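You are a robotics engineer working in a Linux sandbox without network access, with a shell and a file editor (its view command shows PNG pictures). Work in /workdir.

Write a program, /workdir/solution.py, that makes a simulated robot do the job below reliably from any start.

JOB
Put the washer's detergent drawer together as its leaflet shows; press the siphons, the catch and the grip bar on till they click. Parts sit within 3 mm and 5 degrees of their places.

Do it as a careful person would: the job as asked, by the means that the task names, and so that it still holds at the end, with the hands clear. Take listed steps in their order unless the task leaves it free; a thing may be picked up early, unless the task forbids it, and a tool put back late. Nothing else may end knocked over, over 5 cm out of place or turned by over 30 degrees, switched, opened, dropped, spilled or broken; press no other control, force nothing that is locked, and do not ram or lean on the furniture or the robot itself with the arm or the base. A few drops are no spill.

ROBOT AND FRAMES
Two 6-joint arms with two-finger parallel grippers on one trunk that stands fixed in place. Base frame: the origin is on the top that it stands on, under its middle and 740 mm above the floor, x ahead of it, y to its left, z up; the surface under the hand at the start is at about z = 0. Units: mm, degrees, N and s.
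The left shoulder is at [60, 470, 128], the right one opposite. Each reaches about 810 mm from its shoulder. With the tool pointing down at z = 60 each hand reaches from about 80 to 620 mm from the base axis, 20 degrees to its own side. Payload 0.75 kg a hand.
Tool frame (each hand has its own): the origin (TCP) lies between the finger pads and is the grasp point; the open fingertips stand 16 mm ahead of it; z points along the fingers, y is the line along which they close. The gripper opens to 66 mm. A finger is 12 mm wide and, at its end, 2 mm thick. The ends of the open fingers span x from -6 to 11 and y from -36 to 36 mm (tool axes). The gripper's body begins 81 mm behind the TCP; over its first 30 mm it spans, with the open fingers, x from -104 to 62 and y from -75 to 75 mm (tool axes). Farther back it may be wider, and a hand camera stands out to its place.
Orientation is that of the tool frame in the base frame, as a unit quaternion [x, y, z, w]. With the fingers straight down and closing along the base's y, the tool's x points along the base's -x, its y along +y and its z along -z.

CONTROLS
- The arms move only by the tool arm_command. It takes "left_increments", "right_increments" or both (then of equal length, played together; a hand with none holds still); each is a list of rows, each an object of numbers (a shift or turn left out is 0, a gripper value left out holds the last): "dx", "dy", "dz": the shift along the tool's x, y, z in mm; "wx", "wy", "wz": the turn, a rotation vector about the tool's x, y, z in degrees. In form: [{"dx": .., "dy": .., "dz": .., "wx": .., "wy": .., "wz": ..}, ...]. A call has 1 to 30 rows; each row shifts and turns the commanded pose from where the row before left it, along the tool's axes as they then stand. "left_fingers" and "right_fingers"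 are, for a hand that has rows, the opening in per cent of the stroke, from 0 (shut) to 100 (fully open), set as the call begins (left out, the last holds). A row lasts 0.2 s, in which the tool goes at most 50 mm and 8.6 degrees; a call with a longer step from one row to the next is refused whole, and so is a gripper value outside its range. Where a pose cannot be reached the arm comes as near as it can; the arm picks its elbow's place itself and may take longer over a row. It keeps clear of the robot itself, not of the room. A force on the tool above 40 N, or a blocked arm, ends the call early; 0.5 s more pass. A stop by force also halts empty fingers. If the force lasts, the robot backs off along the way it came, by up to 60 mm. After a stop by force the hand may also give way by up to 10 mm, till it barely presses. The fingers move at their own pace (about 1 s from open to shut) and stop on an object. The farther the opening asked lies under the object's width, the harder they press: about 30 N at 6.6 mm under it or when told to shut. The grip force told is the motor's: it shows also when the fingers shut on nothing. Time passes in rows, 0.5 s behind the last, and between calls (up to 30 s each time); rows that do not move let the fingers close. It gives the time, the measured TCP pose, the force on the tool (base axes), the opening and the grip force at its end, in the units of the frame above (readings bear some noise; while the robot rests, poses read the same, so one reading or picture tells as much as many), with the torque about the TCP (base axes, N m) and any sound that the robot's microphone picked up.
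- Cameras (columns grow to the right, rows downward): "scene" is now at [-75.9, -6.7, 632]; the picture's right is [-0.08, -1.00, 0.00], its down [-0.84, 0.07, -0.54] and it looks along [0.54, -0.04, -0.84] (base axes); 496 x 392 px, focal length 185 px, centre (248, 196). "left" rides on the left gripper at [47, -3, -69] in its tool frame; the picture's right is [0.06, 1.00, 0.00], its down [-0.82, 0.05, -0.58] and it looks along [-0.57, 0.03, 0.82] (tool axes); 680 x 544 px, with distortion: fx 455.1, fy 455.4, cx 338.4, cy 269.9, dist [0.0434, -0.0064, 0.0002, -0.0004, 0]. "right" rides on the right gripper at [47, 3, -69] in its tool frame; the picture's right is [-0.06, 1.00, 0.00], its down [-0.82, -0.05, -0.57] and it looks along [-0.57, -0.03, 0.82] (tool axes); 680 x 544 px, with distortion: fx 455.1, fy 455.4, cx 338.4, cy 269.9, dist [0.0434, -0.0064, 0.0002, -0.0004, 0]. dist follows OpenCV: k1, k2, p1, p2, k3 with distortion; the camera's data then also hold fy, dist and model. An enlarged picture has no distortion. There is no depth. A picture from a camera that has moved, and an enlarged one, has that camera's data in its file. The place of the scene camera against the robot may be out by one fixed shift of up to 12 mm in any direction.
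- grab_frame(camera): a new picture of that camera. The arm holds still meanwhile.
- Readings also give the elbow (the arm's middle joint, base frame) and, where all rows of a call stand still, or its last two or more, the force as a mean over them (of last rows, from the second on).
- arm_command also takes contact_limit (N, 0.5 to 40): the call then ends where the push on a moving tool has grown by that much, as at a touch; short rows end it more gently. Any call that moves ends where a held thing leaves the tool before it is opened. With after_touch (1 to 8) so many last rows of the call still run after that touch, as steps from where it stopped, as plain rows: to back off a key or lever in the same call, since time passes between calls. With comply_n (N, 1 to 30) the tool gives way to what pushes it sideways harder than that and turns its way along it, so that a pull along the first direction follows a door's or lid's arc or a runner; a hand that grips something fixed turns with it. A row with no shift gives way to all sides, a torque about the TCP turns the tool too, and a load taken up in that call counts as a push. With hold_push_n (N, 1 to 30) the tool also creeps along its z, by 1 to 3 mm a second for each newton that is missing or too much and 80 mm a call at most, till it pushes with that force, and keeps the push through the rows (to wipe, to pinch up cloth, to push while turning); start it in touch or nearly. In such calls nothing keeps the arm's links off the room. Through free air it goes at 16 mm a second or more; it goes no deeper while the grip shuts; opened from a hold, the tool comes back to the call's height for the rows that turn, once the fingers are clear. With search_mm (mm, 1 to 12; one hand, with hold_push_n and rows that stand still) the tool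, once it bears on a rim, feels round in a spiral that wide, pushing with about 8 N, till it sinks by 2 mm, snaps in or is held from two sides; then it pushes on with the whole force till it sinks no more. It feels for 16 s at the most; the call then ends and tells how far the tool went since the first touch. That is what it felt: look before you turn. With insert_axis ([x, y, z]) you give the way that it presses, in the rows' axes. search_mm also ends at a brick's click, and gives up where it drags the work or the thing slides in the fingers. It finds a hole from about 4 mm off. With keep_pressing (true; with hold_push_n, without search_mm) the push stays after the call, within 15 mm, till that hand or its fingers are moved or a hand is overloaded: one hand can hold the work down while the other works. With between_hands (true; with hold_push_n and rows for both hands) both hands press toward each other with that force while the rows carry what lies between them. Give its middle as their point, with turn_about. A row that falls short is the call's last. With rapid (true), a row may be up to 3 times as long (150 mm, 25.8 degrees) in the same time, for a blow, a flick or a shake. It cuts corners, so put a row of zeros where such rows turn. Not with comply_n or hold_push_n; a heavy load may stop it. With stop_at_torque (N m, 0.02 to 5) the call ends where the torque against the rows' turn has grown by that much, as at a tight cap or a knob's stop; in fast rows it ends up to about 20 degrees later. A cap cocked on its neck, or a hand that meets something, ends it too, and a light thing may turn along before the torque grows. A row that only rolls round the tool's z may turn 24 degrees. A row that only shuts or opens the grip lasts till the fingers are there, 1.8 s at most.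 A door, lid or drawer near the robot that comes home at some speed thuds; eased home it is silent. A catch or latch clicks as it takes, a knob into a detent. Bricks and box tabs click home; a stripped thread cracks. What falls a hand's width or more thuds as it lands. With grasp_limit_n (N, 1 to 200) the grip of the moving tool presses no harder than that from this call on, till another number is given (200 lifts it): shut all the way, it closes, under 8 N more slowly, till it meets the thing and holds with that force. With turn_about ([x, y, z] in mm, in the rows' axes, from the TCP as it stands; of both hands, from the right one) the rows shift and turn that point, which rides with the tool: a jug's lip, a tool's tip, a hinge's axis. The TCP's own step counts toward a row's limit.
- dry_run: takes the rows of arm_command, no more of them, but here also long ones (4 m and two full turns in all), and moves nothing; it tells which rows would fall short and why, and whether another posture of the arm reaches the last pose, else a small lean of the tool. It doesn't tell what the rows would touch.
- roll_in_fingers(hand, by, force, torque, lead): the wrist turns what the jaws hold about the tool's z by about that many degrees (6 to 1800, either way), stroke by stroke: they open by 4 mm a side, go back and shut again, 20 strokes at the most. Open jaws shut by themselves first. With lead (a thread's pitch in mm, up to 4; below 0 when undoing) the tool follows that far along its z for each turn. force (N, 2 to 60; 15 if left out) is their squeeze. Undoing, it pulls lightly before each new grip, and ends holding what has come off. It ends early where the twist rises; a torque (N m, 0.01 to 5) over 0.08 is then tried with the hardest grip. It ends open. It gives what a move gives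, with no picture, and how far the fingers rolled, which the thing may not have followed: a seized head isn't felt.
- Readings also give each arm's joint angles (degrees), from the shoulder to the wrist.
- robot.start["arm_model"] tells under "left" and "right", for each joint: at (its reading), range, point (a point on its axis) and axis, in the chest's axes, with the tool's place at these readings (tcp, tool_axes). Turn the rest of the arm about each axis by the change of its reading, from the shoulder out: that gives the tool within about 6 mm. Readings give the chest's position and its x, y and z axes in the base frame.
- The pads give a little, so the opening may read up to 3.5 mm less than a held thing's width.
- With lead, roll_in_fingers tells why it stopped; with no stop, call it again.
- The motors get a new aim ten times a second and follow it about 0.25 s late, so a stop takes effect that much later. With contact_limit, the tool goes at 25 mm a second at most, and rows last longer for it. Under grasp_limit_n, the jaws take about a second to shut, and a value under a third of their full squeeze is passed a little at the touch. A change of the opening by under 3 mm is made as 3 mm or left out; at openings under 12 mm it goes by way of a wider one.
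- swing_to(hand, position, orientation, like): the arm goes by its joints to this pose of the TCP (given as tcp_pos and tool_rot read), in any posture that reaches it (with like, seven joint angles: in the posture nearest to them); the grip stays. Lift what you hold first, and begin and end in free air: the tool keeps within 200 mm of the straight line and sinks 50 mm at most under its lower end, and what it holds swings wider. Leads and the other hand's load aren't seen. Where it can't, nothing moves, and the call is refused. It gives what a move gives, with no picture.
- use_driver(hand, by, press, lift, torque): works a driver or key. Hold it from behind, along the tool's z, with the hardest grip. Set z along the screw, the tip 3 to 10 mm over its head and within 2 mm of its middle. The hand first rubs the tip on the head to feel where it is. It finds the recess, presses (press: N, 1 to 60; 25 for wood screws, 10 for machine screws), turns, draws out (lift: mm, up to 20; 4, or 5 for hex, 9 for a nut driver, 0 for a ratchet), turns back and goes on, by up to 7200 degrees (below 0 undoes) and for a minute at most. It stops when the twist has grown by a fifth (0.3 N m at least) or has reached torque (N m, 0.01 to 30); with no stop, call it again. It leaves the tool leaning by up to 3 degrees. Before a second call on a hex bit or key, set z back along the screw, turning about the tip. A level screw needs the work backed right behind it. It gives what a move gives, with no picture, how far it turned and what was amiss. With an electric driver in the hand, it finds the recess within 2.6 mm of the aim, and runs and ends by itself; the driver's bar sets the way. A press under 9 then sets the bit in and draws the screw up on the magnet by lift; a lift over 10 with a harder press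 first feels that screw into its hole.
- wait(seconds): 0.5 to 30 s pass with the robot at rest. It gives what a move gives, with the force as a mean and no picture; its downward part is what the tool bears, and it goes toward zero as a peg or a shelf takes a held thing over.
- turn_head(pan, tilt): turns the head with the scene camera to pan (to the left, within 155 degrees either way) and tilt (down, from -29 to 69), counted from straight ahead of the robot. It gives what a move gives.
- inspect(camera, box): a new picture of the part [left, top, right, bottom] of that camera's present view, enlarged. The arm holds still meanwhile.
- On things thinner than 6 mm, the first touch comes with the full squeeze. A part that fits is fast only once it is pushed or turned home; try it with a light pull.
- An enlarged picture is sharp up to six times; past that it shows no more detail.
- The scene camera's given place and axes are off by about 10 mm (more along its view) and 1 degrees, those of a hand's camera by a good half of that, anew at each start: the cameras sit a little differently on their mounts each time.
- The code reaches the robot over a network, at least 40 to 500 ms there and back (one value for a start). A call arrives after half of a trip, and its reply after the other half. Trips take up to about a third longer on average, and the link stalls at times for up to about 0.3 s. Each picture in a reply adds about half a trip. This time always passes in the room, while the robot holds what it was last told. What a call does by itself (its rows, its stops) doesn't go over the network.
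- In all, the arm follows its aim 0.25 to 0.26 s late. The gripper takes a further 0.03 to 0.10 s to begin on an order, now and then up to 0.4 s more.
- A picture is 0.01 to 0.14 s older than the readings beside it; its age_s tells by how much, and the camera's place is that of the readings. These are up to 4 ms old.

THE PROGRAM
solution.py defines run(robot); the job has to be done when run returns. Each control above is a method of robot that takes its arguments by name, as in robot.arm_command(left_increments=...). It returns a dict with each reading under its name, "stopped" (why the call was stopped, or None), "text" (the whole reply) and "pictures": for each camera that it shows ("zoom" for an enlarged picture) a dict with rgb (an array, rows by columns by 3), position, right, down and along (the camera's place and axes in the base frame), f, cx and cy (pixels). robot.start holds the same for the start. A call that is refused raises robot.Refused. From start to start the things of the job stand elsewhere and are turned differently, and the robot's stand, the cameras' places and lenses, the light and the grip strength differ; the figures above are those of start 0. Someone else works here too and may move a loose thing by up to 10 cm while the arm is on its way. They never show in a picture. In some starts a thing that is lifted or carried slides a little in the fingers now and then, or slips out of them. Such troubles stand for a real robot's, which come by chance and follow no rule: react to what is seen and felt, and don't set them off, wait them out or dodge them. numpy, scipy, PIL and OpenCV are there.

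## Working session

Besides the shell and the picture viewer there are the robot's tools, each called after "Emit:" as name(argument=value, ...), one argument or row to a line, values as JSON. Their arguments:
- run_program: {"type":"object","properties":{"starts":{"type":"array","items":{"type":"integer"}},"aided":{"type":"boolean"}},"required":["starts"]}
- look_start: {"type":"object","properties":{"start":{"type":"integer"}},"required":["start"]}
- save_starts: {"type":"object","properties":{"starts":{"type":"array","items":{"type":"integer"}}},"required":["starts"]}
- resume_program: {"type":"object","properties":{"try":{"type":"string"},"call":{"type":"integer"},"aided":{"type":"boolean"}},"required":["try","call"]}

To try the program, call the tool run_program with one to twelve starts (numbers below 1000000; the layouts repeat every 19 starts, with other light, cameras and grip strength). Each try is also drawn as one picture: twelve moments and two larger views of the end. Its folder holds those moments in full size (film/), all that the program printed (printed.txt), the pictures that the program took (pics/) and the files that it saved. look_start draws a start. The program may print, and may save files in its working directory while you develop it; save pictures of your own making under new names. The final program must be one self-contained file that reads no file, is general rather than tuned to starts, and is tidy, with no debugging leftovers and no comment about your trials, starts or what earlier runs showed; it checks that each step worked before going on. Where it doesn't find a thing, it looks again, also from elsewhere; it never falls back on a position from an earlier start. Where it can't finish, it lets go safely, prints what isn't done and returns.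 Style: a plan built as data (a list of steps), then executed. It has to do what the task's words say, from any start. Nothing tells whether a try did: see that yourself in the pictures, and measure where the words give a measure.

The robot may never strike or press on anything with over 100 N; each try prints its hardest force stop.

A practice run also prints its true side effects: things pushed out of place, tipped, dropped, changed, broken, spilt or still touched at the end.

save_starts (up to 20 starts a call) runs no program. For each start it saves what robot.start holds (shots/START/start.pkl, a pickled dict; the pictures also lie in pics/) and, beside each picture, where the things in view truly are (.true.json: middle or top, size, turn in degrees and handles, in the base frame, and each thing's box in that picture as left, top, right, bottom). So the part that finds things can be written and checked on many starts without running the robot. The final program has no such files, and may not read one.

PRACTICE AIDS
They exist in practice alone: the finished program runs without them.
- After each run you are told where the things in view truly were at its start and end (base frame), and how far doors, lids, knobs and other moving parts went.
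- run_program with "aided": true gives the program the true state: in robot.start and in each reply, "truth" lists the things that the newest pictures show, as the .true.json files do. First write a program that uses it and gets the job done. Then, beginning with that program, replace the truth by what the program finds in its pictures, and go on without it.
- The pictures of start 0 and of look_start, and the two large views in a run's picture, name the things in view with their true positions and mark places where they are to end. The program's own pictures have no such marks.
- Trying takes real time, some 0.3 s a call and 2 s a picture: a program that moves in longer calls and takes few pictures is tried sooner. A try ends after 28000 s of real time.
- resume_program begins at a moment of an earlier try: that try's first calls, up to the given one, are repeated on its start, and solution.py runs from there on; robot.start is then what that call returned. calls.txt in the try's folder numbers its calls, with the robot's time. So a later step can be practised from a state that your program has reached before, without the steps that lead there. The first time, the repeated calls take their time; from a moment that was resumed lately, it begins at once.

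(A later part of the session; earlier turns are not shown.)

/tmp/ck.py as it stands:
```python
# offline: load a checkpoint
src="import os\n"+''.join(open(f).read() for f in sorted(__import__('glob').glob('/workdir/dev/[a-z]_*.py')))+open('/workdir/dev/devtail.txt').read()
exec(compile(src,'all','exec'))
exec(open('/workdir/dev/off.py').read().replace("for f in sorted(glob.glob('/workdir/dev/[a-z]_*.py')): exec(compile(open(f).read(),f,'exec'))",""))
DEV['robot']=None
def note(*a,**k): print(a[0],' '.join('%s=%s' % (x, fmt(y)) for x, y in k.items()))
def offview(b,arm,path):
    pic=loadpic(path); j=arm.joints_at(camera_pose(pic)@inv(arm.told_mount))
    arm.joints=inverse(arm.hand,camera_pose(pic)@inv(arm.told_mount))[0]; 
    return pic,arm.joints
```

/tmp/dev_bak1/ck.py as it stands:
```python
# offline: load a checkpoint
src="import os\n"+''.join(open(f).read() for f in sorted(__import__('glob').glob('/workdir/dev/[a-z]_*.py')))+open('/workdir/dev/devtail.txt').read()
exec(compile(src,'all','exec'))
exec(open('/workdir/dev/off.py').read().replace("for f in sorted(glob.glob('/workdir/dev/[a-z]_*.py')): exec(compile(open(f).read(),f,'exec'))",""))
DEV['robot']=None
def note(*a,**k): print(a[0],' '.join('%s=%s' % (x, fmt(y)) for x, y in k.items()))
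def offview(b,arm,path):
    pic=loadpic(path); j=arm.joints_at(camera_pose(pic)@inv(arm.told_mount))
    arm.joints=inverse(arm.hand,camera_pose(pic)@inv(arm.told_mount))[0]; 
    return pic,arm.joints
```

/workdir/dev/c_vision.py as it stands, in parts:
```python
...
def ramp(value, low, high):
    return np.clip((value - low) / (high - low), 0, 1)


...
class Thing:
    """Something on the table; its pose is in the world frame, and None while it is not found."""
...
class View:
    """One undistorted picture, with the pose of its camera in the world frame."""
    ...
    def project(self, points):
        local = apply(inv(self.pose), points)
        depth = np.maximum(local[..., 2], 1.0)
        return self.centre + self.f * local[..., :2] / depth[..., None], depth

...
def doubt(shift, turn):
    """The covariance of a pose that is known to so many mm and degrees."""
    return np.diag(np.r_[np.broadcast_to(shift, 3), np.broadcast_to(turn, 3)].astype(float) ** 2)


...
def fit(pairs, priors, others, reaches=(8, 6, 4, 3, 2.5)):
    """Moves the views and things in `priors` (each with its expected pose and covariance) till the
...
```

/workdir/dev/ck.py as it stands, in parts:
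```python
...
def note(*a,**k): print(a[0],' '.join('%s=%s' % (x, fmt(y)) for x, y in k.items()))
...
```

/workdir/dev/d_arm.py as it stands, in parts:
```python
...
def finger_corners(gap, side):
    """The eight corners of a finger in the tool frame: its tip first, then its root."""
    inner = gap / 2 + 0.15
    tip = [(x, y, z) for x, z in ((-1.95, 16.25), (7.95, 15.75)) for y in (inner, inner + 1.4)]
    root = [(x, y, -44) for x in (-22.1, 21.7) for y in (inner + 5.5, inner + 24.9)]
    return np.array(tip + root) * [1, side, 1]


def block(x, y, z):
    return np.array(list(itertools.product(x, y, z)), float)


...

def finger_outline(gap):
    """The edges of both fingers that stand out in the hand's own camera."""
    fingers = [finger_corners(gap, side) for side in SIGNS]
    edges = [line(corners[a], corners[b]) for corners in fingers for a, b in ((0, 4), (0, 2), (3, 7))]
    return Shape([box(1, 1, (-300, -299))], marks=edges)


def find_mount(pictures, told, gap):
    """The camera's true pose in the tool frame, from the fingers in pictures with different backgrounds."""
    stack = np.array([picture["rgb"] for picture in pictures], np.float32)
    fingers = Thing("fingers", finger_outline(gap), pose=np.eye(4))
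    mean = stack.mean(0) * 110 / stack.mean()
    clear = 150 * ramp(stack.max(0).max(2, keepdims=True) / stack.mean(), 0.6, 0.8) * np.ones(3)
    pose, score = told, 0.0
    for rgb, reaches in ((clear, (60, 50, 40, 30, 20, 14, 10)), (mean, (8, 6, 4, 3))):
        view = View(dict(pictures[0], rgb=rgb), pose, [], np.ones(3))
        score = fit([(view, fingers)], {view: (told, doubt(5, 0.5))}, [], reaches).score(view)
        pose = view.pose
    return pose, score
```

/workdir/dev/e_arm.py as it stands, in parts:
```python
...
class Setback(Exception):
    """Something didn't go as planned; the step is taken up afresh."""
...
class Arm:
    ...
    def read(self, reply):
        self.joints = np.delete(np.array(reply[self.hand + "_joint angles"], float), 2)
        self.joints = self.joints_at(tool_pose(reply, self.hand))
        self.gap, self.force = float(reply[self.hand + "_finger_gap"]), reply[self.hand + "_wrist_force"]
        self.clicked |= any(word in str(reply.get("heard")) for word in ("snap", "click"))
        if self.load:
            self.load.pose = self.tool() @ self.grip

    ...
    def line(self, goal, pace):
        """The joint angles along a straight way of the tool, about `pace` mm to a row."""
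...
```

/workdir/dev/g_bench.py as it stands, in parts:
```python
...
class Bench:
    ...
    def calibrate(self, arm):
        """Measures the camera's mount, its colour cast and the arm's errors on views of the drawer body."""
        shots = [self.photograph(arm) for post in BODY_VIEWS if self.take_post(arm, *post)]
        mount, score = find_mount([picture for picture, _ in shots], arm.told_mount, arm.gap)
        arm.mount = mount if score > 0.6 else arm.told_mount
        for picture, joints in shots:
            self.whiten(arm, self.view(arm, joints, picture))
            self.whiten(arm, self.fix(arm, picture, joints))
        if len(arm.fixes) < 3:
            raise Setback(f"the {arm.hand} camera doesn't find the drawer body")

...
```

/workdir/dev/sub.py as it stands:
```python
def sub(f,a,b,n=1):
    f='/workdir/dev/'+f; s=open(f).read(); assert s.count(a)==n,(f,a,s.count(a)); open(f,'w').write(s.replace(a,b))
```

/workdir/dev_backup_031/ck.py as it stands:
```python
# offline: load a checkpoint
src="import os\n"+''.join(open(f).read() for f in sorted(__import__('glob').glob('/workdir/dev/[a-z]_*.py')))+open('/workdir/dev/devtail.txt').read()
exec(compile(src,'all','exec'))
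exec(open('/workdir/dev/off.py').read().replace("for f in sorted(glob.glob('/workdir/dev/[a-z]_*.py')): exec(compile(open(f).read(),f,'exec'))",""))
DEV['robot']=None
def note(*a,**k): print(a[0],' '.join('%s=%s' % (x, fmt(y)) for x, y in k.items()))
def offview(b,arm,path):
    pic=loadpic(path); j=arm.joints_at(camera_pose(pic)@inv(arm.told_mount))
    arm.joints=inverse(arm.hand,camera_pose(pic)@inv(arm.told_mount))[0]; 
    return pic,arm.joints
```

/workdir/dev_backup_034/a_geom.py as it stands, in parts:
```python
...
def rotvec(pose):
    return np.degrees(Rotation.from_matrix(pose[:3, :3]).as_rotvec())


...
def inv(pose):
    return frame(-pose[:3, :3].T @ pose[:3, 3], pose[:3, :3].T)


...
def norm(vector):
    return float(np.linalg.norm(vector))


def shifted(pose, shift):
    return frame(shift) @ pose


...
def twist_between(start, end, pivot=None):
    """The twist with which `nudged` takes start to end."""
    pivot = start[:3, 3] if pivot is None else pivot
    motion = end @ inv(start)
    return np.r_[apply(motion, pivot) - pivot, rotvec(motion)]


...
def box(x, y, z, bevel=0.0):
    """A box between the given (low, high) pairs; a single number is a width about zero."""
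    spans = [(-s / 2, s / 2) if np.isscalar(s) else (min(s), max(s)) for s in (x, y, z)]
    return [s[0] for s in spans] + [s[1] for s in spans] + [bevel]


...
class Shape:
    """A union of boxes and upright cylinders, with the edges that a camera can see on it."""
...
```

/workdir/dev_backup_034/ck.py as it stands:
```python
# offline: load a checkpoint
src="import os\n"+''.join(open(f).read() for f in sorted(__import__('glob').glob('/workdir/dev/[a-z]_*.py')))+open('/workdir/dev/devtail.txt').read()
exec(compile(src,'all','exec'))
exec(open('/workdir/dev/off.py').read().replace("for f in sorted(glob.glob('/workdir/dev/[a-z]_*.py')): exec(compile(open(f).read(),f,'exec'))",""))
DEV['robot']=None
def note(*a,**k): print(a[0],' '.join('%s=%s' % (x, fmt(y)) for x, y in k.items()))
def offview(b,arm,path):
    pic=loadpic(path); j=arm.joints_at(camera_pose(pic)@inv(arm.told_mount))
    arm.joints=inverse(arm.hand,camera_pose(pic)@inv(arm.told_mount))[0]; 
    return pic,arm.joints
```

```bash
cd /workdir && cat > /tmp/m1.py <<'E'
exec(open('/workdir/dev/ck.py').read())
import time
def find_mount2(pictures, told, gap):
    stack = np.array([picture["rgb"] for picture in pictures], np.float32)
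    clear = ramp(stack.max(0).max(2) / stack.mean(), 0.6, 0.8)
    fingers = Thing("fingers", finger_outline(gap), pose=np.eye(4))
    view = View(pictures[0], told, [], np.ones(3))
    points, tangents = (np.concatenate(part)[::2] for part in zip(*fingers.shape.marks))
    middles = np.array([finger_corners(gap, np.sign(y)).mean(0) for y in points[:, 1]])
    normals = view.normals(np.eye(4), np.stack([points, tangents, points - middles], 1))[1]
    shifts = np.array(list(itertools.product(*[np.arange(-span, span + 1, 1.5) for span in (18, 18, 30)]))) @ told[:3, :3].T
    pixels = view.project(points - shifts[:, None])[0]
    soft = cv2.blur(clear, (13, 13))
    outside, inside = (cv2.remap(soft, np.float32(pixels + reach * normals), None, cv2.INTER_LINEAR) for reach in (7, -7))
    shown = view.inside(pixels, 8)
    score = ((outside - inside) * shown).sum(1) / (shown.sum(1) + 10)
    view.pose = shifted(told, shifts[score.argmax()])
    coarse = view.pose
    pose = view.pose
    for rgb, reaches in ((150 * cv2.merge([clear] * 3), (14, 10, 8)), (stack.mean(0) * 110 / stack.mean(), (8, 6, 4, 3))):
        view = View(dict(pictures[0], rgb=rgb), pose, [], np.ones(3))
        sc = fit([(view, fingers)], {view: (told, doubt(8, 0.5))}, [], reaches).score(view)
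        pose = view.pose
    return pose, sc, coarse, score.max()
D=pickle.load(open('/workdir/dev/mounts.pkl','rb'))
ims=[]
for k,x in D.items():
    t=time.time(); pose,sc,coarse,cs=find_mount2(x['pics'],x['told'],x['gap'])
    loc=lambda p: np.r_[(inv(x['told'])@p)[:3,3], rotvec(inv(x['told'])@p)]
    print(k,'%.2f %.2f %.1fs'%(sc,cs,time.time()-t),'coarse',loc(coarse)[:3],'new',loc(pose),'diff old',(loc(pose)-loc(x['mount'])),'seat',x['seat'][:3])
E
OPENBLAS_NUM_THREADS=1 python3 /tmp/m1.py
```

```text
22l 0.95 0.64 0.5s coarse [ 4.5  1.5 10.5] new [ 4.74  0.72 10.85 -0.54  0.28 -0.12] diff old [-0.03 -0.02 -0.01 -0.03  0.01 -0.01] seat [0.21 0.51 0.71]
22r 0.95 0.81 0.3s coarse [-4.5 -3.   3. ] new [-4.06 -3.48  2.69 -0.84 -0.28  0.19] diff old [-0.01 -0.01  0.01 -0.01  0.01 -0.  ] seat [ 0.58 -0.1  -0.08]
23l 0.88 0.65 0.3s coarse [-3.  -1.5  6. ] new [-2.66  0.78  3.43 -0.31 -0.05 -0.15] diff old [-0.2   2.22 -2.39 -0.18  0.07 -0.03] seat [-0.08  0.57 -0.72]
23r 0.95 0.69 0.5s coarse [1.5 1.5 4.5] new [ 1.59  2.85  1.76 -0.57 -0.17 -0.71] diff old [ 0.  0. -0.  0. -0. -0.] seat [-1.09  0.12 -0.3 ]
25l 0.95 0.81 0.3s coarse [ 4.5 -1.5  3. ] new [ 3.79 -2.21  3.59 -0.48  0.14 -0.53] diff old [ 0.01 -0.01  0.   -0.   -0.01  0.  ] seat [1.01 0.11 0.02]
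25r 0.95 0.83 0.3s coarse [-4.5 -3.   6. ] new [-4.52 -3.33  4.88 -0.57  0.1   0.41] diff old [-0.01 -0.01  0.   -0.01  0.01 -0.  ] seat [0.59 0.59 0.09]
27l 0.95 0.80 0.3s coarse [ 3.  -1.5 -3. ] new [ 2.18 -1.32 -4.21 -0.49  0.4  -0.45] diff old [ 0. -0. -0. -0. -0. -0.] seat [0.39 0.63 0.06]
27r 0.95 0.78 0.3s coarse [-1.5 -3.  -4.5] new [ 0.37 -4.   -3.81 -0.48 -0.63  0.71] diff old [ 0.   -0.01 -0.   -0.   -0.    0.  ] seat [ 0.05 -0.88  0.53]
34l 0.95 0.79 0.3s coarse [ 1.5  1.5 -3. ] new [ 1.43  1.79 -3.94 -0.42  0.09 -0.5 ] diff old [ 0.    0.01 -0.    0.   -0.    0.  ] seat [ 0.13 -0.4  -0.21]
34r 0.95 0.73 0.4s coarse [-7.5 -1.5  0. ] new [-8.05 -0.92 -1.53  0.24 -0.09  0.05] diff old [-0.02 -0.    0.   -0.    0.01 -0.  ] seat [0.91 0.06 0.13]
37l 0.95 0.74 0.3s coarse [-1.5  1.5  1.5] new [-1.91  0.96  0.24 -0.92  0.34  0.68] diff old [-0. -0.  0. -0.  0. -0.] seat [0.53 0.72 0.01]
37r 0.93 0.75 0.3s coarse [ 3.  -4.5 13.5] new [ 2.55 -6.19 14.99 -0.93  0.2   0.23] diff old [ 0.01 -0.02  0.02 -0.01 -0.01  0.  ] seat [-0.56 -0.66  0.79]
45l 0.95 0.81 0.3s coarse [3.  1.5 7.5] new [ 3.2   0.59  8.38 -0.64 -0.    0.2 ] diff old [ 0.01 -0.01  0.   -0.   -0.01  0.  ] seat [ 0.78  0.19 -0.18]
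45r 0.95 0.80 0.3s coarse [ -1.5   1.5 -12. ] new [ -1.23   1.01 -11.99  -0.59   0.19   0.69] diff old [ 0.    0.01 -0.01  0.   -0.   -0.  ] seat [0.32 0.52 0.3 ]
46l 0.95 0.70 0.3s coarse [-4.5 -6.   1.5] new [-6.   -5.38  0.57 -0.11  0.39 -0.21] diff old [-0.02 -0.01  0.01 -0.01  0.01 -0.  ] seat [0.97 0.36 0.16]
46r 0.95 0.65 0.3s coarse [-4.5  1.5 -9. ] new [-3.85  0.58 -8.11 -0.61  0.05  0.21] diff old [ -5.66   3.03 -10.56  -0.09   1.41  -1.16] seat [ 2.36 -2.29 -1.78]
47l 0.95 0.86 0.4s coarse [ 0. -6.  0.] new [-0.56 -6.72  0.1  -0.55  0.34  0.18] diff old [-0.   -0.01  0.01 -0.01  0.    0.  ] seat [0.63 0.78 0.18]
47r 0.94 0.76 0.3s coarse [-9.  -7.5  3. ] new [-8.68 -8.54  2.3  -0.98 -0.38  0.3 ] diff old [-0.03 -0.02  0.01 -0.01  0.02 -0.01] seat [-0.54  0.01  0.32]
48l 0.95 0.65 0.3s coarse [-4.5  1.5  3. ] new [-3.38  1.47  2.74 -0.47 -0.55 -0.42] diff old [-0.01 -0.    0.   -0.    0.   -0.  ] seat [ 1.03 -0.06 -0.01]
48r 0.94 0.73 0.3s coarse [-7.5 -4.5  0. ] new [-9.13 -4.   -2.21 -0.52  0.43 -0.35] diff old [-0.03 -0.01  0.01 -0.01  0.02 -0.  ] seat [0.94 0.16 0.38]
49l 0.94 0.84 0.3s coarse [-4.5 -3.   9. ] new [-4.09 -3.07  8.52 -0.36 -0.1   0.28] diff old [-0.01 -0.01  0.01 -0.01  0.01 -0.  ] seat [0.12 0.3  0.03]
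49r 0.95 0.78 0.3s coarse [ 1.5  1.5 -3. ] new [ 0.5   1.34 -3.67 -0.37  0.21 -0.04] diff old [ 0.  0. -0.  0. -0.  0.] seat [ 0.21 -0.57  0.18]
50l 0.95 0.80 0.4s coarse [0.  0.  7.5] new [-1.08 -0.88  7.06 -0.99  0.66  0.35] diff old [-0. -0.  0. -0.  0. -0.] seat [ 0.21  0.52 -0.27]
50r 0.95 0.78 0.3s coarse [ 3.   4.5 -1.5] new [ 3.06  4.28 -1.46 -0.52  0.14  0.02] diff old [ 0.    0.01 -0.    0.   -0.   -0.  ] seat [ 0.5  -0.55 -0.09]
51l 0.95 0.85 0.3s coarse [ -9.   -3.  -10.5] new [ -9.37  -2.84 -11.02   0.04   0.15   0.34] diff old [-0.02 -0.   -0.   -0.    0.01 -0.  ] seat [0.94 0.66 0.08]
51r 0.95 0.78 0.3s coarse [ 1.5 -1.5  1.5] new [ 2.68 -2.59  1.4  -0.8  -0.27  0.49] diff old [-0. -0. -0. -0.  0.  0.] seat [-0.77 -0.08  0.59]
52l 0.95 0.63 0.3s coarse [-3.   4.5  0. ] new [-2.85  4.79 -0.48 -0.62  0.2  -0.27] diff old [-0.66  2.21 -2.37 -0.2   0.31 -0.21] seat [-0.31  0.47 -0.11]
52r 0.92 0.67 0.3s coarse [ 1.5  0.  27. ] new [ 0.99  0.51 25.5  -0.3  -0.02 -0.42] diff old [ 0.99  0.51 25.5  -0.3  -0.02 -0.42] seat [-10.42  -0.94   3.2 ]
53l 0.95 0.75 0.3s coarse [-1.5  0.   1.5] new [-3.08 -1.12  2.76 -0.62  0.66 -0.09] diff old [-0.01 -0.01  0.   -0.    0.   -0.  ] seat [ 0.8  -0.12  0.1 ]
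53r 0.95 0.72 0.4s coarse [-9.   3.  -7.5] new [-7.39  2.97 -8.62 -0.63 -0.82 -0.17] diff old [-0.02 -0.   -0.   -0.    0.01 -0.01] seat [0.42 0.36 0.17]
54l 0.95 0.80 0.3s coarse [-3. -0.  0.] new [-3.   -0.32 -1.35 -0.69 -0.12 -0.68] diff old [-0.01 -0.   -0.   -0.    0.   -0.  ] seat [0.84 0.37 0.32]
54r 0.95 0.78 0.3s coarse [ 3.  -3.   1.5] new [ 3.04 -3.91  2.51 -0.59 -0.44 -0.55] diff old [ 0.01 -0.01  0.   -0.01 -0.01  0.  ] seat [0.51 0.8  0.11]
55l 0.95 0.81 0.3s coarse [-0.   4.5  1.5] new [-1.19  3.08  2.57 -0.75  0.74 -0.05] diff old [-0.  0.  0.  0.  0.  0.] seat [ 1.09  0.32 -0.03]
55r 0.95 0.76 0.3s coarse [-4.5 -1.5 -3. ] new [-3.31 -3.14 -1.33 -0.71 -0.4  -0.03] diff old [-0.01 -0.   -0.   -0.    0.01  0.  ] seat [-0.06  0.15  0.39]
56l 0.95 0.84 0.3s coarse [ 1.5  0.  -3. ] new [ 1.12 -1.05 -2.35 -0.72  0.14 -0.44] diff old [ 0.  0. -0.  0. -0.  0.] seat [0.35 0.04 0.07]
56r 0.95 0.85 0.4s coarse [10.5  0.   3. ] new [10.33 -0.96  2.59 -0.73  0.16  0.29] diff old [ 0.02 -0.01  0.01 -0.   -0.01  0.  ] seat [ 1.43 -0.47  0.7 ]
```

```bash
cd /workdir && sed -i '/^D=pickle/,$d' /tmp/m1.py && cat > /tmp/m2.py <<'E'
exec(open('/tmp/m1.py').read())
D=pickle.load(open('/workdir/dev/mounts.pkl','rb'))
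rows=[]
for k in ('23l','52l','52r'):
    x=D[k]; pose,sc,coarse,cs=find_mount2(x['pics'],x['told'],x['gap'])
    stack = np.array([p["rgb"] for p in x['pics']], np.float32)
    clear = ramp(stack.max(0).max(2) / stack.mean(), 0.6, 0.8)
    ims=[]
    for im in (np.uint8(cv2.merge([clear*200]*3)), np.uint8(np.clip(stack.mean(0)*110/stack.mean(),0,255))):
        pts=np.concatenate([p for p,_ in finger_outline(x['gap']).marks])
        for p,c in ((pose,(255,0,0)),(x['mount'],(0,255,0))):
            for u in View(x['pics'][0],p,[],np.ones(3)).project(pts)[0]: cv2.circle(im,tuple(u.round().astype(int)),1,c,-1)
        ims.append(im[200:])
    rows.append(np.hstack(ims))
cv2.imwrite('/tmp/m.png',np.vstack(rows)[:,:,::-1])
E
OPENBLAS_NUM_THREADS=1 python3 /tmp/m2.py
```

```text
(no output)
```

View /tmp/m.png

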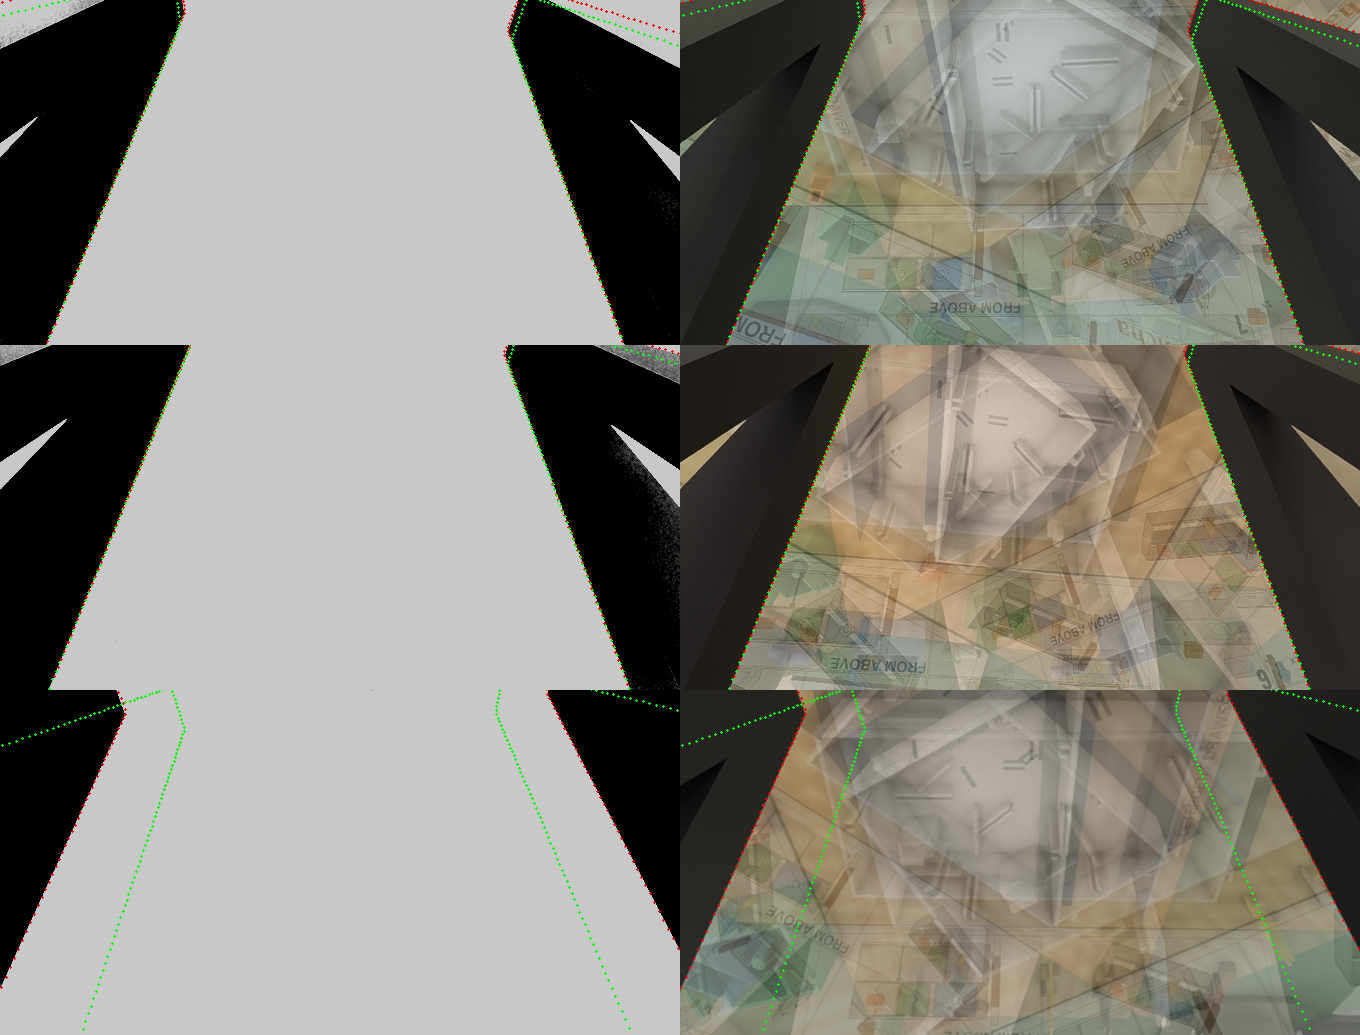

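```bash
cd /workdir && cat > /tmp/m3.py <<'E'
exec(open('/workdir/dev/ck.py').read())
D=pickle.load(open('/workdir/dev/mounts.pkl','rb'))
rows=[]
for k in ('23l','52l','46r','34r','48l','46l','37l','53l'):
    x=D[k]
    stack = np.array([p["rgb"] for p in x['pics']], np.float32)
    stack/=stack.mean()
    a=ramp(stack.max(0).max(2), 0.6, 0.8); b=ramp(stack.mean(0).max(2),0.6,0.9); c=ramp(np.median(stack,0).max(2),0.6,0.9); d=np.clip(stack.mean(0).max(2)/1.5,0,1)
    rows.append(np.hstack([cv2.resize(i,None,fx=0.4,fy=0.4) for i in (a,b,c,d)]))
im=np.hstack([np.vstack(rows[:4]),np.vstack(rows[4:])])
cv2.imwrite('/tmp/m.png',cv2.resize(im*255,None,fx=0.85,fy=0.85))
E
OPENBLAS_NUM_THREADS=1 python3 /tmp/m3.py
```

```text
[ WARN:0@1.111] global loadsave.cpp:1063 imwrite_ Unsupported depth image for selected encoder is fallbacked to CV_8U.
```

View /tmp/m.png

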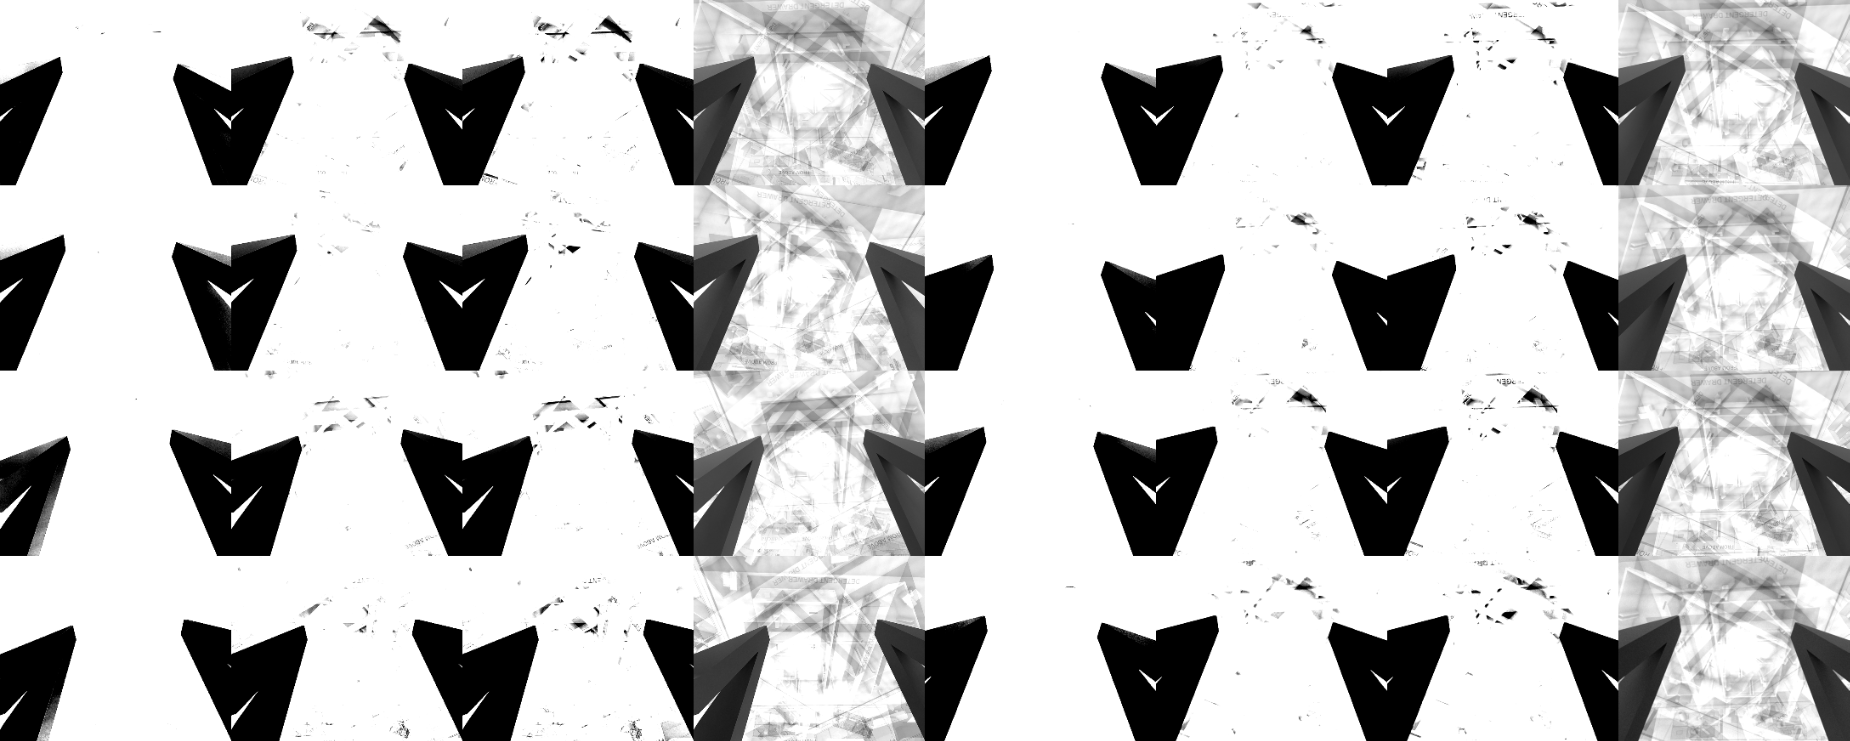

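```bash
cd /workdir && python3 - <<'E'
exec(open('/workdir/dev/sub.py').read())
s=open('/workdir/dev/d_arm.py').read()
i=s.index('\n\n\n\ndef finger_outline')
s=s[:i]+'''


def finger_outline(gap):
    """The edges of both fingers that stand out in the hand's own camera."""
    fingers = [finger_corners(gap, side) for side in SIGNS]
    edges = [line(corners[a], corners[b]) for corners in fingers for a, b in ((0, 4), (0, 2), (3, 7))]
    return Shape([box(1, 1, (-300, -299))], marks=edges)


def find_mount(pictures, told, gap):
    """The camera's true pose in the tool frame, from the dark fingers in pictures with different
    backgrounds, and how well the pictures bear it out."""
    mean = np.mean([picture["rgb"] for picture in pictures], 0, np.float32)
    mean /= mean.mean()
    light = ramp(mean.max(2), 0.6, 0.9)
    fingers, view = Thing("fingers", finger_outline(gap), pose=np.eye(4)), View(pictures[0], told, [], 1)
    points, tangents = (np.concatenate(part)[::2] for part in zip(*fingers.shape.marks))
    outward = points - [finger_corners(gap, side).mean(0) for side in np.sign(points[:, 1])]
    normals = view.normals(fingers.pose, np.stack([points, tangents, outward], 1))[1]
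    shifts = block(*(np.arange(-span, span + 1, 1.5) for span in (21, 21, 36))) @ told[:3, :3].T
    pixels, soft = view.project(points - shifts[:, None])[0], cv2.blur(light, (13, 13))
    steps = np.array([sum(side * cv2.remap(soft, np.float32(part + 7 * side * normals), None, cv2.INTER_LINEAR)
                          for side in SIGNS) for part in np.array_split(pixels, 7)], object)
    shown = view.inside(pixels, 8)
    pose = shifted(told, shifts[((np.concatenate(steps) * shown).sum(1) / (shown.sum(1) + 10)).argmax()])
    for rgb, reaches in ((150 * cv2.merge([light] * 3), (14, 10, 8)), (110 * mean, (8, 6, 4, 3))):
        view = View(dict(pictures[0], rgb=rgb), pose, [], 1)
        score, pose = fit([(view, fingers)], {view: (told, doubt(8, 0.5))}, [], reaches).score(view), view.pose
    return pose, score
'''
s=s.replace('''    pixels, soft = view.project(points - shifts[:, None])[0], cv2.blur(light, (13, 13))
    steps = np.array([sum(side * cv2.remap(soft, np.float32(part + 7 * side * normals), None, cv2.INTER_LINEAR)
                          for side in SIGNS) for part in np.array_split(pixels, 7)], object)
    shown = view.inside(pixels, 8)
    pose = shifted(told, shifts[((np.concatenate(steps) * shown).sum(1) / (shown.sum(1) + 10)).argmax()])
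''','''    pixels, soft = view.project(points - shifts[:, None])[0], cv2.blur(light, (13, 13))
    inside, outside = (soft[tuple(np.clip(pixels + 7 * side * normals, 0, view.size - 1).astype(int).T[::-1])].T
                       for side in SIGNS)
    shown = view.inside(pixels, 8)
    pose = shifted(told, shifts[(((outside - inside) * shown).sum(1) / (shown.sum(1) + 10)).argmax()])
''')
open('/workdir/dev/d_arm.py','w').write(s)
E
cat > /tmp/m4.py <<'E'
exec(open('/workdir/dev/ck.py').read())
import time
D=pickle.load(open('/workdir/dev/mounts.pkl','rb'))
for k,x in D.items():
    t=time.time(); pose,sc=find_mount(x['pics'],x['told'],x['gap'])
    loc=lambda p: np.r_[(inv(x['told'])@p)[:3,3], rotvec(inv(x['told'])@p)]
    d=(loc(pose)-loc(x['mount']))
    print(k,'%.2f %.1fs'%(sc,time.time()-t),'new',loc(pose),'diff old',d if norm(d)>0.15 else '')
E
OPENBLAS_NUM_THREADS=1 python3 /tmp/m4.py
```

```text
22l 0.95 0.9s new [ 4.74  0.71 10.85 -0.54  0.28 -0.12] diff old 
22r 0.95 0.6s new [-4.06 -3.48  2.69 -0.84 -0.28  0.19] diff old 
23l 0.95 0.6s new [-2.67  0.75  3.45 -0.32 -0.04 -0.15] diff old [-0.21  2.2  -2.38 -0.2   0.08 -0.04]
23r 0.95 0.6s new [ 1.59  2.85  1.76 -0.57 -0.17 -0.71] diff old 
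25l 0.95 0.7s new [ 3.79 -2.21  3.59 -0.48  0.13 -0.53] diff old 
25r 0.95 0.5s new [-4.52 -3.33  4.89 -0.57  0.1   0.41] diff old 
27l 0.95 0.6s new [ 2.18 -1.32 -4.21 -0.49  0.4  -0.45] diff old 
27r 0.95 0.8s new [ 0.37 -4.   -3.81 -0.48 -0.63  0.71] diff old 
34l 0.95 0.6s new [ 1.43  1.79 -3.94 -0.42  0.09 -0.5 ] diff old 
34r 0.95 0.6s new [-8.05 -0.91 -1.53  0.24 -0.09  0.05] diff old 
37l 0.95 0.6s new [-1.92  0.96  0.24 -0.92  0.34  0.68] diff old 
37r 0.93 0.7s new [ 2.55 -6.19 14.99 -0.93  0.2   0.23] diff old 
45l 0.95 0.6s new [ 3.2   0.6   8.38 -0.64 -0.    0.2 ] diff old 
45r 0.95 0.6s new [ -1.23   1.01 -11.99  -0.59   0.19   0.69] diff old 
46l 0.95 0.6s new [-6.01 -5.39  0.57 -0.11  0.39 -0.21] diff old 
46r 0.95 0.6s new [-3.85  0.58 -8.11 -0.61  0.05  0.21] diff old [ -5.66   3.03 -10.56  -0.09   1.41  -1.16]
47l 0.95 0.6s new [-0.56 -6.72  0.1  -0.55  0.34  0.18] diff old 
47r 0.94 0.6s new [-8.68 -8.54  2.3  -0.98 -0.37  0.3 ] diff old 
48l 0.95 0.7s new [-3.38  1.47  2.74 -0.47 -0.55 -0.42] diff old 
48r 0.94 0.6s new [-9.13 -4.   -2.21 -0.52  0.42 -0.35] diff old 
49l 0.94 0.6s new [-4.09 -3.07  8.52 -0.36 -0.1   0.28] diff old 
49r 0.95 0.6s new [ 0.5   1.34 -3.67 -0.37  0.21 -0.04] diff old 
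50l 0.95 0.6s new [-1.08 -0.88  7.06 -0.99  0.66  0.35] diff old 
50r 0.95 0.6s new [ 3.06  4.28 -1.46 -0.52  0.14  0.02] diff old 
51l 0.95 0.6s new [ -9.37  -2.84 -11.02   0.04   0.15   0.34] diff old 
51r 0.95 0.7s new [ 2.69 -2.59  1.4  -0.8  -0.28  0.49] diff old 
52l 0.95 0.6s new [-2.85  4.78 -0.48 -0.63  0.2  -0.27] diff old [-0.67  2.21 -2.37 -0.2   0.31 -0.21]
52r 0.92 0.5s new [ 0.99  0.51 25.5  -0.3  -0.02 -0.42] diff old [ 0.99  0.51 25.5  -0.3  -0.02 -0.42]
53l 0.95 0.5s new [-3.07 -1.12  2.75 -0.62  0.66 -0.09] diff old 
53r 0.95 0.7s new [-7.39  2.97 -8.62 -0.63 -0.82 -0.17] diff old 
54l 0.95 0.5s new [-2.99 -0.32 -1.35 -0.69 -0.12 -0.68] diff old 
54r 0.95 0.5s new [ 3.03 -3.91  2.51 -0.59 -0.44 -0.55] diff old 
55l 0.95 0.5s new [-1.18  3.08  2.57 -0.76  0.74 -0.05] diff old 
55r 0.95 0.7s new [-3.31 -3.14 -1.33 -0.71 -0.4  -0.03] diff old 
56l 0.95 0.5s new [ 1.12 -1.05 -2.35 -0.72  0.14 -0.44] diff old 
56r 0.95 0.5s new [10.32 -0.96  2.59 -0.73  0.16  0.29] diff old 
```

```bash
cd /workdir && python3 - <<'E'
exec(open('/workdir/dev/sub.py').read())
sub('g_bench.py','''        mount, score = find_mount([picture for picture, _ in shots], arm.told_mount, arm.gap)
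        arm.mount = mount if score > 0.6 else arm.told_mount
''','''        arm.mount, score = find_mount([picture for picture, _ in shots], arm.told_mount, arm.gap)
        note("mount", score=score, off=twist_between(np.eye(4), inv(arm.told_mount) @ arm.mount))
        if score < 0.6:
            arm.mount = arm.told_mount
            raise Setback(f"the {arm.hand} camera doesn't make out its fingers")
''')
E
cat dev/sm.py; python3 dev/sm.py 035_start45; python3 dev/sm.py 035_start47;  python3 dev/sm.py 035_start48
```

```text
# compact summary of runs: python3 dev/sm.py 034
import sys,glob,re
for d in sorted(glob.glob('/workdir/runs/%s*'%sys.argv[1])):
    try: L=open(d+'/dev.txt').read().split('\n')
    except Exception: continue
    print('==',d.split('/')[-1],L[-2][:14])
    cur=None;out=[]
    def flush():
        if cur: print('  %-16s'%cur,' '.join(out))
    cur='survey'
    for l in L:
        m=re.match(r'\[(\d+) (\d+)s\] (.*)',l)
        if not m:
            if l.strip(): out.append('\n     !'+l[:150])
            continue
        t=m.group(3)
        g=lambda k:re.search(k+r'=(\S+)',t).group(1)
        if t.startswith('STEP'): flush();cur=t[5:];out=['@'+m.group(1)]
        elif '_locate' in t: out.append('L'+g('score')[1:])
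        elif '_scan' in t: out.append('s')
        elif '_fix' in t:
            if float(g('score'))<0.56: out.append('f'+g('score')[1:])
        elif t.startswith('plan'): out.append('P(%s%s,%s)'%(g('hand')[0],'' if g('final')=='True' else '*','/'.join('%.0f'%float(x) for x in re.search(r'leans=\((.*?)\)',t).group(1).split())))
        elif '_pregrasp' in t: out.append('p'+g('score')[1:])
        elif t.startswith('gripped'): out.append('G%.1f'%(float(g('gap'))-float(g('width'))))
        elif t.startswith('  at'):
            v=[float(x) for x in re.search(r'miss=\[(.*?)\]',t).group(1).split()]
            h=(-v[2],-v[5]); out.append('%.0f'%h[0] if abs(h[0]-h[1])<2.5 else '%.0f~%.0f'%h)
            if float(g('force'))>15: out[-1]+='(%.0fN)'%float(g('force'))
        elif t.startswith('widetrack'): out.append('w')
        elif t.startswith('retry'): out.append('RETRY')
        elif t.startswith('SOUND'): out.append('<'+t[13:].strip()+'>')
        elif t.startswith('push'): out.append('+'+g('n'))
        elif '_check score' in t:
            v=[float(x) for x in re.search(r'off=\[(.*?)\]',t).group(1).split()]
            out.append('C%s[%.1f %.1f]'%(g('score')[1:],max(map(abs,v[:3])),max(map(abs,v[3:]))))
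        elif t.startswith(('SETBACK','FAILED','STOPPED')) or '_body' in t or 'Traceback' in t: out.append('\n     !@%s %s\n      '%(m.group(1),t[:130]))
    flush()
== 035_start45 [598 1363s] CH
  survey           s s s s s s s s
  long divider     @43 L.78 L.87 P(r,20/20) p.90 G-1.3 57 52 47 44 39 4 -0 C.83[0.7 0.6]
  liquid flap      @88 L.74 L.63 L.65 P(l,0/0) p.83 G-1.0 64 52 41 14 -2 C.70[1.5 0.9]
  short divider    @129 L.81 L.83 P(l,40/40) p.87 G-1.0 63 49 44 44 39 3 0 C.88[0.5 0.3]
  softener cup     @176 L.85 L.82 P(r,30/30) p.82 G-1.0 61 55 48 47 47 46 44 22 16 9 5 -0 C.78[0.9 0.3]
  bleach cup       @240 L.84 L.90 P(r,20/20) p.89 G-1.0 w 54 w 51 w 48 w 46 w 46 w 48 w 50 w 50 RETRY w 60 w 51 w 44 w 17 w 12 w 10 w 5 w 3 w 1 C.64[0.2 0.7]
  softener siphon  @317 L.80 L.83 P(r*,20/10) p.91 G-1.5 L.88 L.86 P(r,41/40) p.87 G-1.5 44 34 26 +9 <snap> +16 +22 C.75[0.6 0.4]
  bleach siphon    @386 L.88 L.80 P(r,42/40) p.85 G-1.5 46 33 28 24 +9 <snap> +16 +22 C.70[0.7 0.3]
  release catch    @433 L.84 L.82 P(r*,9/10) p.79 G-1.3 L.87 L.77 P(r,49/40) p.74 G-1.3 27 16 12 8 +9 <snap> +16 +22 C.83[0.7 1.1]
  front panel      @506 L.79 L.72 P(l,0/0) p.85 G-1.0 59 55 52 49 44 8~4 0(15N) C.73[0.5 0.1]
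  grip bar         @553 L.75 L.74 P(l,11/10) p.78 G-0.6 24 12 8 4 +9 <snap> +16 +22 C.78[1.2 4.2]
== 035_start47 [546 1200s] CH
  survey           s s s s s s s s
  long divider     @43 L.75 L.80 P(r,30/30) p.85 G-1.0 w 48 52 50 50 49~51 48 45 44 39 1 -0 C.82[0.6 0.2]
  liquid flap      @98 L.77 L.69 P(l,10/10) p.68 G-1.0 64 53 47 42 37 7 1 C.88[0.5 0.5]
  short divider    @146 L.80 L.82 P(l,40/40) p.85 G-1.0 61 52 47 45 42 40 4 0 C.87[1.2 0.4]
  softener cup     @194 L.80 L.88 P(r,50/50) p.75 G-1.0 62 50 50 52 50 52 48 46 43 21 14 9 0 C.75[0.8 0.1]
  bleach cup       @260 L.86 L.87 P(r,30/30) p.83 G-1.0 58 49 43 18 w 12 w 8 1 C.80[0.1 0.1]
  softener siphon  @306 L.69 L.75 P(r,42/40) p.66 G-1.6 46 29 26 +9 <snap> +16 +22 C.70[0.5 0.4]
  bleach siphon    @349 L.81 L.81 P(r,30/50) p.81 G-1.6 45 36 29 26 +9 <snap> +16 +22 C.80[0.4 0.1]
  release catch    @395 L.84 L.80 P(r,39/40) p.74 G-1.2 24 w 16 w 11 w 9 +9 <snap> +16 +22 C.70[0.7 0.5]
  front panel      @440 L.82 L.82 P(l,10/10) p.78 G-0.7 65 55 53 50 49 49 48 48 46 2 1 C.70[0.8 0.3]
  grip bar         @501 L.68 L.68 P(l,10/10) p.78 G-0.8 w 28 w 14 7 3 +9 <snap> +16 +22 C.67[1.6 0.7]
== 035_start48 [565 1250s] CH
  survey           s s s s s s s s
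  long divider     @43 L.74 L.88 P(r,30/30) p.85 G-1.0 63 53 46 42 41 1 C.76[0.2 0.5]
  liquid flap      @86 L.75 L.68 P(l,10/10) p.72 G-0.8 61 w 51 w 44 w 41 w 3 w -0 C.69[2.5 0.6]
  short divider    @129 L.83 L.85 P(l,40/40) p.75 G-0.8 57 52 49 43 30 7 1 C.79[0.4 0.5]
  softener cup     @179 L.88 L.88 P(r,35/40) p.74 G-0.8 62 50 47 40 22 13 7 2 w -0 C.78[1.1 0.3]
  bleach cup       @232 L.86 L.85 P(r,30/30) p.61 G-0.8 w 62 w 51 42 w 20 w 11 7 1 -0 C.69[1.1 0.1]
  softener siphon  @284 L.79 L.80 P(r,30/50) p.72 G-1.5 44 36 31 28 21 +9 +16 <snap> +22 C.74[1.1 0.5]
  bleach siphon    @336 L.77 L.73 P(r,59/40) p.62 G-1.5 46 33 25 +9 <snap> +16 +22 C.76[0.4 0.4]
  release catch    @383 L.88 L.84 P(l*,41/50) p.83 G-1.0 w L.83 L.81 P(r,10/10) p.89 G-1.2 30 w 18 w 12 w 15 w 15 w 11 w 11 w 8 +9 +16 <snap> +22 C.72[0.4 0.6]
  front panel      @472 L.83 L.83 P(l,10/10) p.76 G-0.8 69 56 52 47 3 -0 C.69[0.7 0.2]
  grip bar         @515 L.76 L.65 L.72 P(l,11/10) p.85 G-0.6 w 23 w 11 w 8 w 8 w 0~3 +9 <snap> +16 +22 C.61[1.0 1.8]
```

```bash
cd /workdir && for s in 49 54 55 56; do python3 dev/sm.py 035_start$s; done
```

```text
== 035_start49 [586 1347s] CH
  survey           s s s s s s s s
  long divider     @43 L.76 L.83 P(r,30/30) p.80 G-1.2 62 51 46 42 38 2 -0 C.84[0.2 0.6]
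  liquid flap      @90 L.76 L.73 P(l,20/20) p.77 G-0.9 66 53 48 46 42 38 4 -0 C.87[0.5 0.2]
  short divider    @139 L.80 L.81 P(l,40/40) p.71 G-1.1 64 52 47 43 38 5 -0 C.87[1.2 0.1]
  softener cup     @188 L.80 L.84 P(r,50/50) p.90 G-0.9 60 52 50 50 50 50 48 48 44 23 12 6 5 -0 C.73[0.5 0.1]
  bleach cup       @257 L.87 L.90 P(r,30/30) p.83 G-0.9 60 52 44 17 10 9 1 0 C.77[0.8 0.1]
  softener siphon  @308 L.81 L.84 P(r,40/40) p.84 G-1.5 48 35 27 +9 +16 <snap> +22 C.87[0.9 0.3]
  bleach siphon    @351 L.84 L.81 P(r,40/50) p.86 G-1.5 48 35 29 27 +9 <snap> +16 +22 C.89[1.0 0.1]
  release catch    @398 L.83 L.83 P(r,49/40) p.73 G-1.2 24 15 w 10 w 7 +9 <snap> +16 +22 C.74[0.8 0.6]
  front panel      @444 L.78 L.74 P(l,10/10) p.88 G-1.0 67 58 53 51 50 51 46 w 3 w 1 C.74[0.3 0.2]
  grip bar         @497 L.74 L.71 P(l,12/10) p.69 G-0.9 28 w 12 w 9 w 9 w 9 w 9 w 9 RETRY w 21 w 13 w 9 w 9 w 9 w 9(15N) w 9 RETRY w 22 w 14 w 9 w 8 w 3 <snap> +9 +16 C.67[0.6 0.7]
== 035_start54 [567 1232s] CH
  survey           s s s s s s s s
  long divider     @42 L.69 L.83 P(r,20/20) p.79 G-1.2 59 53 45 40 3 -0 C.82[0.9 0.5]
  liquid flap      @82 L.77 L.68 P(l,30/30) p.76 G-0.9 65 50 41 36 w 6 w -1 C.62[1.8 0.6]
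  short divider    @126 L.80 L.81 P(l,60/60) p.65 G-0.9 60 51 47 43 36 5 0 C.77[1.5 0.7]
  softener cup     @175 L.84 L.83 P(r,20/20) p.80 G-0.9 61 47 44 24 19 19 15 12 8 4 0 C.83[0.9 0.3]
  bleach cup       @233 L.47 L.76 L.89 P(r,10/10) p.77 G-0.9 w 63 w 51 w 47 w 47 w 48 w 46 w 45 w 21 w 9 6 w 0 C.72[1.0 0.1]
  softener siphon  @294 L.78 L.82 P(r,41/40) p.83 G-1.4 42 34 28 23 +9 +16 <snap> +22 C.77[0.2 0.2]
  bleach siphon    @339 L.63 L.72 P(r,48/30) p.77 G-1.4 45 34 27 +9 <snap> +16 +22 C.86[1.3 0.1]
  release catch    @384 L.86 L.83 P(r,41/50) p.82 G-1.2 w 27 w 15 w 11 w 7 +9 <snap> +16 +22 C.71[0.5 1.0]
  front panel      @431 L.78 L.79 P(l,10/10) p.89 G-0.8 60 55 51 49 48 49 52 50 RETRY 65 57 52 49 45 3 1 C.71[0.6 0.3]
  grip bar         @502 L.79 L.74 P(l,10/10) p.78 G-0.7 26 10 7 7 w 7 w 6 w 7(15N) RETRY w 19 w 9 w 7 3 +9 +16 <snap> +22 C.62[1.4 1.6]
== 035_start55 [529 1354s] CH
  survey           s s s s s s s s
  long divider     @43 L.79 L.82 P(r,20/20) p.88 G-1.1 64 51 48 44 42 39 3 -0 C.82[0.9 0.5]
  liquid flap      @92 L.76 L.66 L.70 P(l,20/20) p.85 G-0.8 64 50 43 40 1 C.86[0.4 0.2]
  short divider    @135 L.82 L.81 P(l,40/40) p.72 G-1.1 65 50 40 17 0 C.74[0.5 1.1]
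  softener cup     @180 L.87 L.86 P(r,30/30) p.91 G-0.8 54 46 46 43 24 20 24 22 10 5 0 C.87[0.6 0.2]
  bleach cup       @241 L.87 L.84 P(r,30/30) p.85 G-0.8 64 52 44 19 11 10 5 2 0 C.77[0.8 0.3]
  softener siphon  @294 L.67 L.66 L.79 P(r,42/40) p.80 G-1.6 46 34 30 27 +9 +16 <snap> +22 C.73[1.4 0.4]
  bleach siphon    @344 L.73 L.83 P(r,40/40) p.83 G-1.6 44 33 27 +9 <snap> +16 +22 C.72[0.7 0.2]
  release catch    @386 L.86 L.85 P(r,50/40) p.74 G-1.3 29 18 w 10 w 8 +9 <snap> +16 +22 C.67[0.7 0.5]
  front panel      @429 L.80 L.76 P(l,10/10) p.87 G-0.8 65 55 52 47 45 3 0 C.72[0.6 0.2]
  grip bar         @477 L.85 L.82 P(l,10/10) p.71 G-0.9 27 12 11 8 5 w 2 +9 <snap> +16 +22 C.70[1.1 0.3]
== 035_start56 [601 1263s] CH
  survey           s s s s s s s s
  long divider     @43 L.70 L.79 P(l,30/30) p.83 G-1.1 61 51 44 40 1 C.87[0.4 0.3]
  liquid flap      @82 L.74 L.66 P(l,20/20) p.87 G-0.8 64 50 42 40 2 -0 C.83[0.6 0.3]
  short divider    @125 L.82 L.81 P(l,40/40) p.77 G-0.8 62 53 48 44 39 5 0 C.72[0.6 1.2]
  softener cup     @175 L.89 L.91 P(r,22/30) p.76 G-0.8 60 52 47 42 21 17 14 12 9 1 C.79[1.0 0.1]
  bleach cup       @233 L.84 L.87 P(r,30/30) p.85 G-0.8 65 w 52 w 48 w 49 w 48 w 48 w 48 RETRY w 57 55 w 46 w 43 19 12 8 3 w 1 C.73[0.5 0.0]
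  softener siphon  @307 L.79 L.82 P(r,40/40) p.83 G-1.4 49 33 28 24 +9 <snap> +16 +22 C.82[0.9 0.9]
  bleach siphon    @356 L.75 L.74 P(r,40/40) p.82 G-1.4 45 32 27 +9 <snap> +16 +22 C.83[1.7 0.4]
  release catch    @401 L.81 L.85 P(r,41/50) p.76 G-1.0 w 29 w 17 w 12 w 8 +9 <snap> +16 +22 C.48[1.4 3.4]
  front panel      @451 L.82 L.71 P(l*,0/0) f.00 p.93 G-0.8 L.85 L.84 P(l*,45/45) p.88 G-0.8 L.81 L.81 P(l,10/10) p.81 G-0.7 65 56 52 50 49 48 48 45 1 C.69[0.4 0.1]
  grip bar         @557 L.49 L.84 L.82 P(l,11/10) p.88 G-0.5 21 12 3 +9 <snap> +16 +22 C.64[0.9 0.5]
```

```bash
cd /workdir && cat dev/lg.sh dev/mont.py; dev/lg.sh runs/035_start49 "STEP grip bar" 200 | grep -v "^.*sight" | head -90
```

```text
#!/bin/bash
# usage: lg.sh run_dir [from-pattern]
awk -v p="${2:-.}" '$0~p{f=1} f' /workdir/runs/$1/dev.txt | grep -v "_fix\|_track\|^ *File\|^  *~\|^    \|_check $\|sight score\|_scan\|lifted\|CHECKP" | cut -c1-${3:-150}
import sys,glob
from PIL import Image, ImageDraw
# usage: mont.py out cols rot scale files...
out=sys.argv[1]; cols=int(sys.argv[2]); rot=int(sys.argv[3]); sc=float(sys.argv[4]); fs=sys.argv[5:]
ims=[Image.open(f).convert('RGB').rotate(rot) for f in fs]
ims=[i.resize((int(i.width*sc),int(i.height*sc)),Image.LANCZOS) for i in ims]
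w=max(i.width for i in ims); h=max(i.height for i in ims)
M=Image.new('RGB',(w*cols,h*((len(ims)+cols-1)//cols)))
for k,i in enumerate(ims):
    ImageDraw.Draw(i).text((3,3),fs[k].split('/')[-1],fill=(255,255,0))
    M.paste(i,((k%cols)*w,(k//cols)*h))
M.save(out)awk: fatal: cannot open file `/workdir/runs/runs/035_start49/dev.txt' for reading: No such file or directory
```

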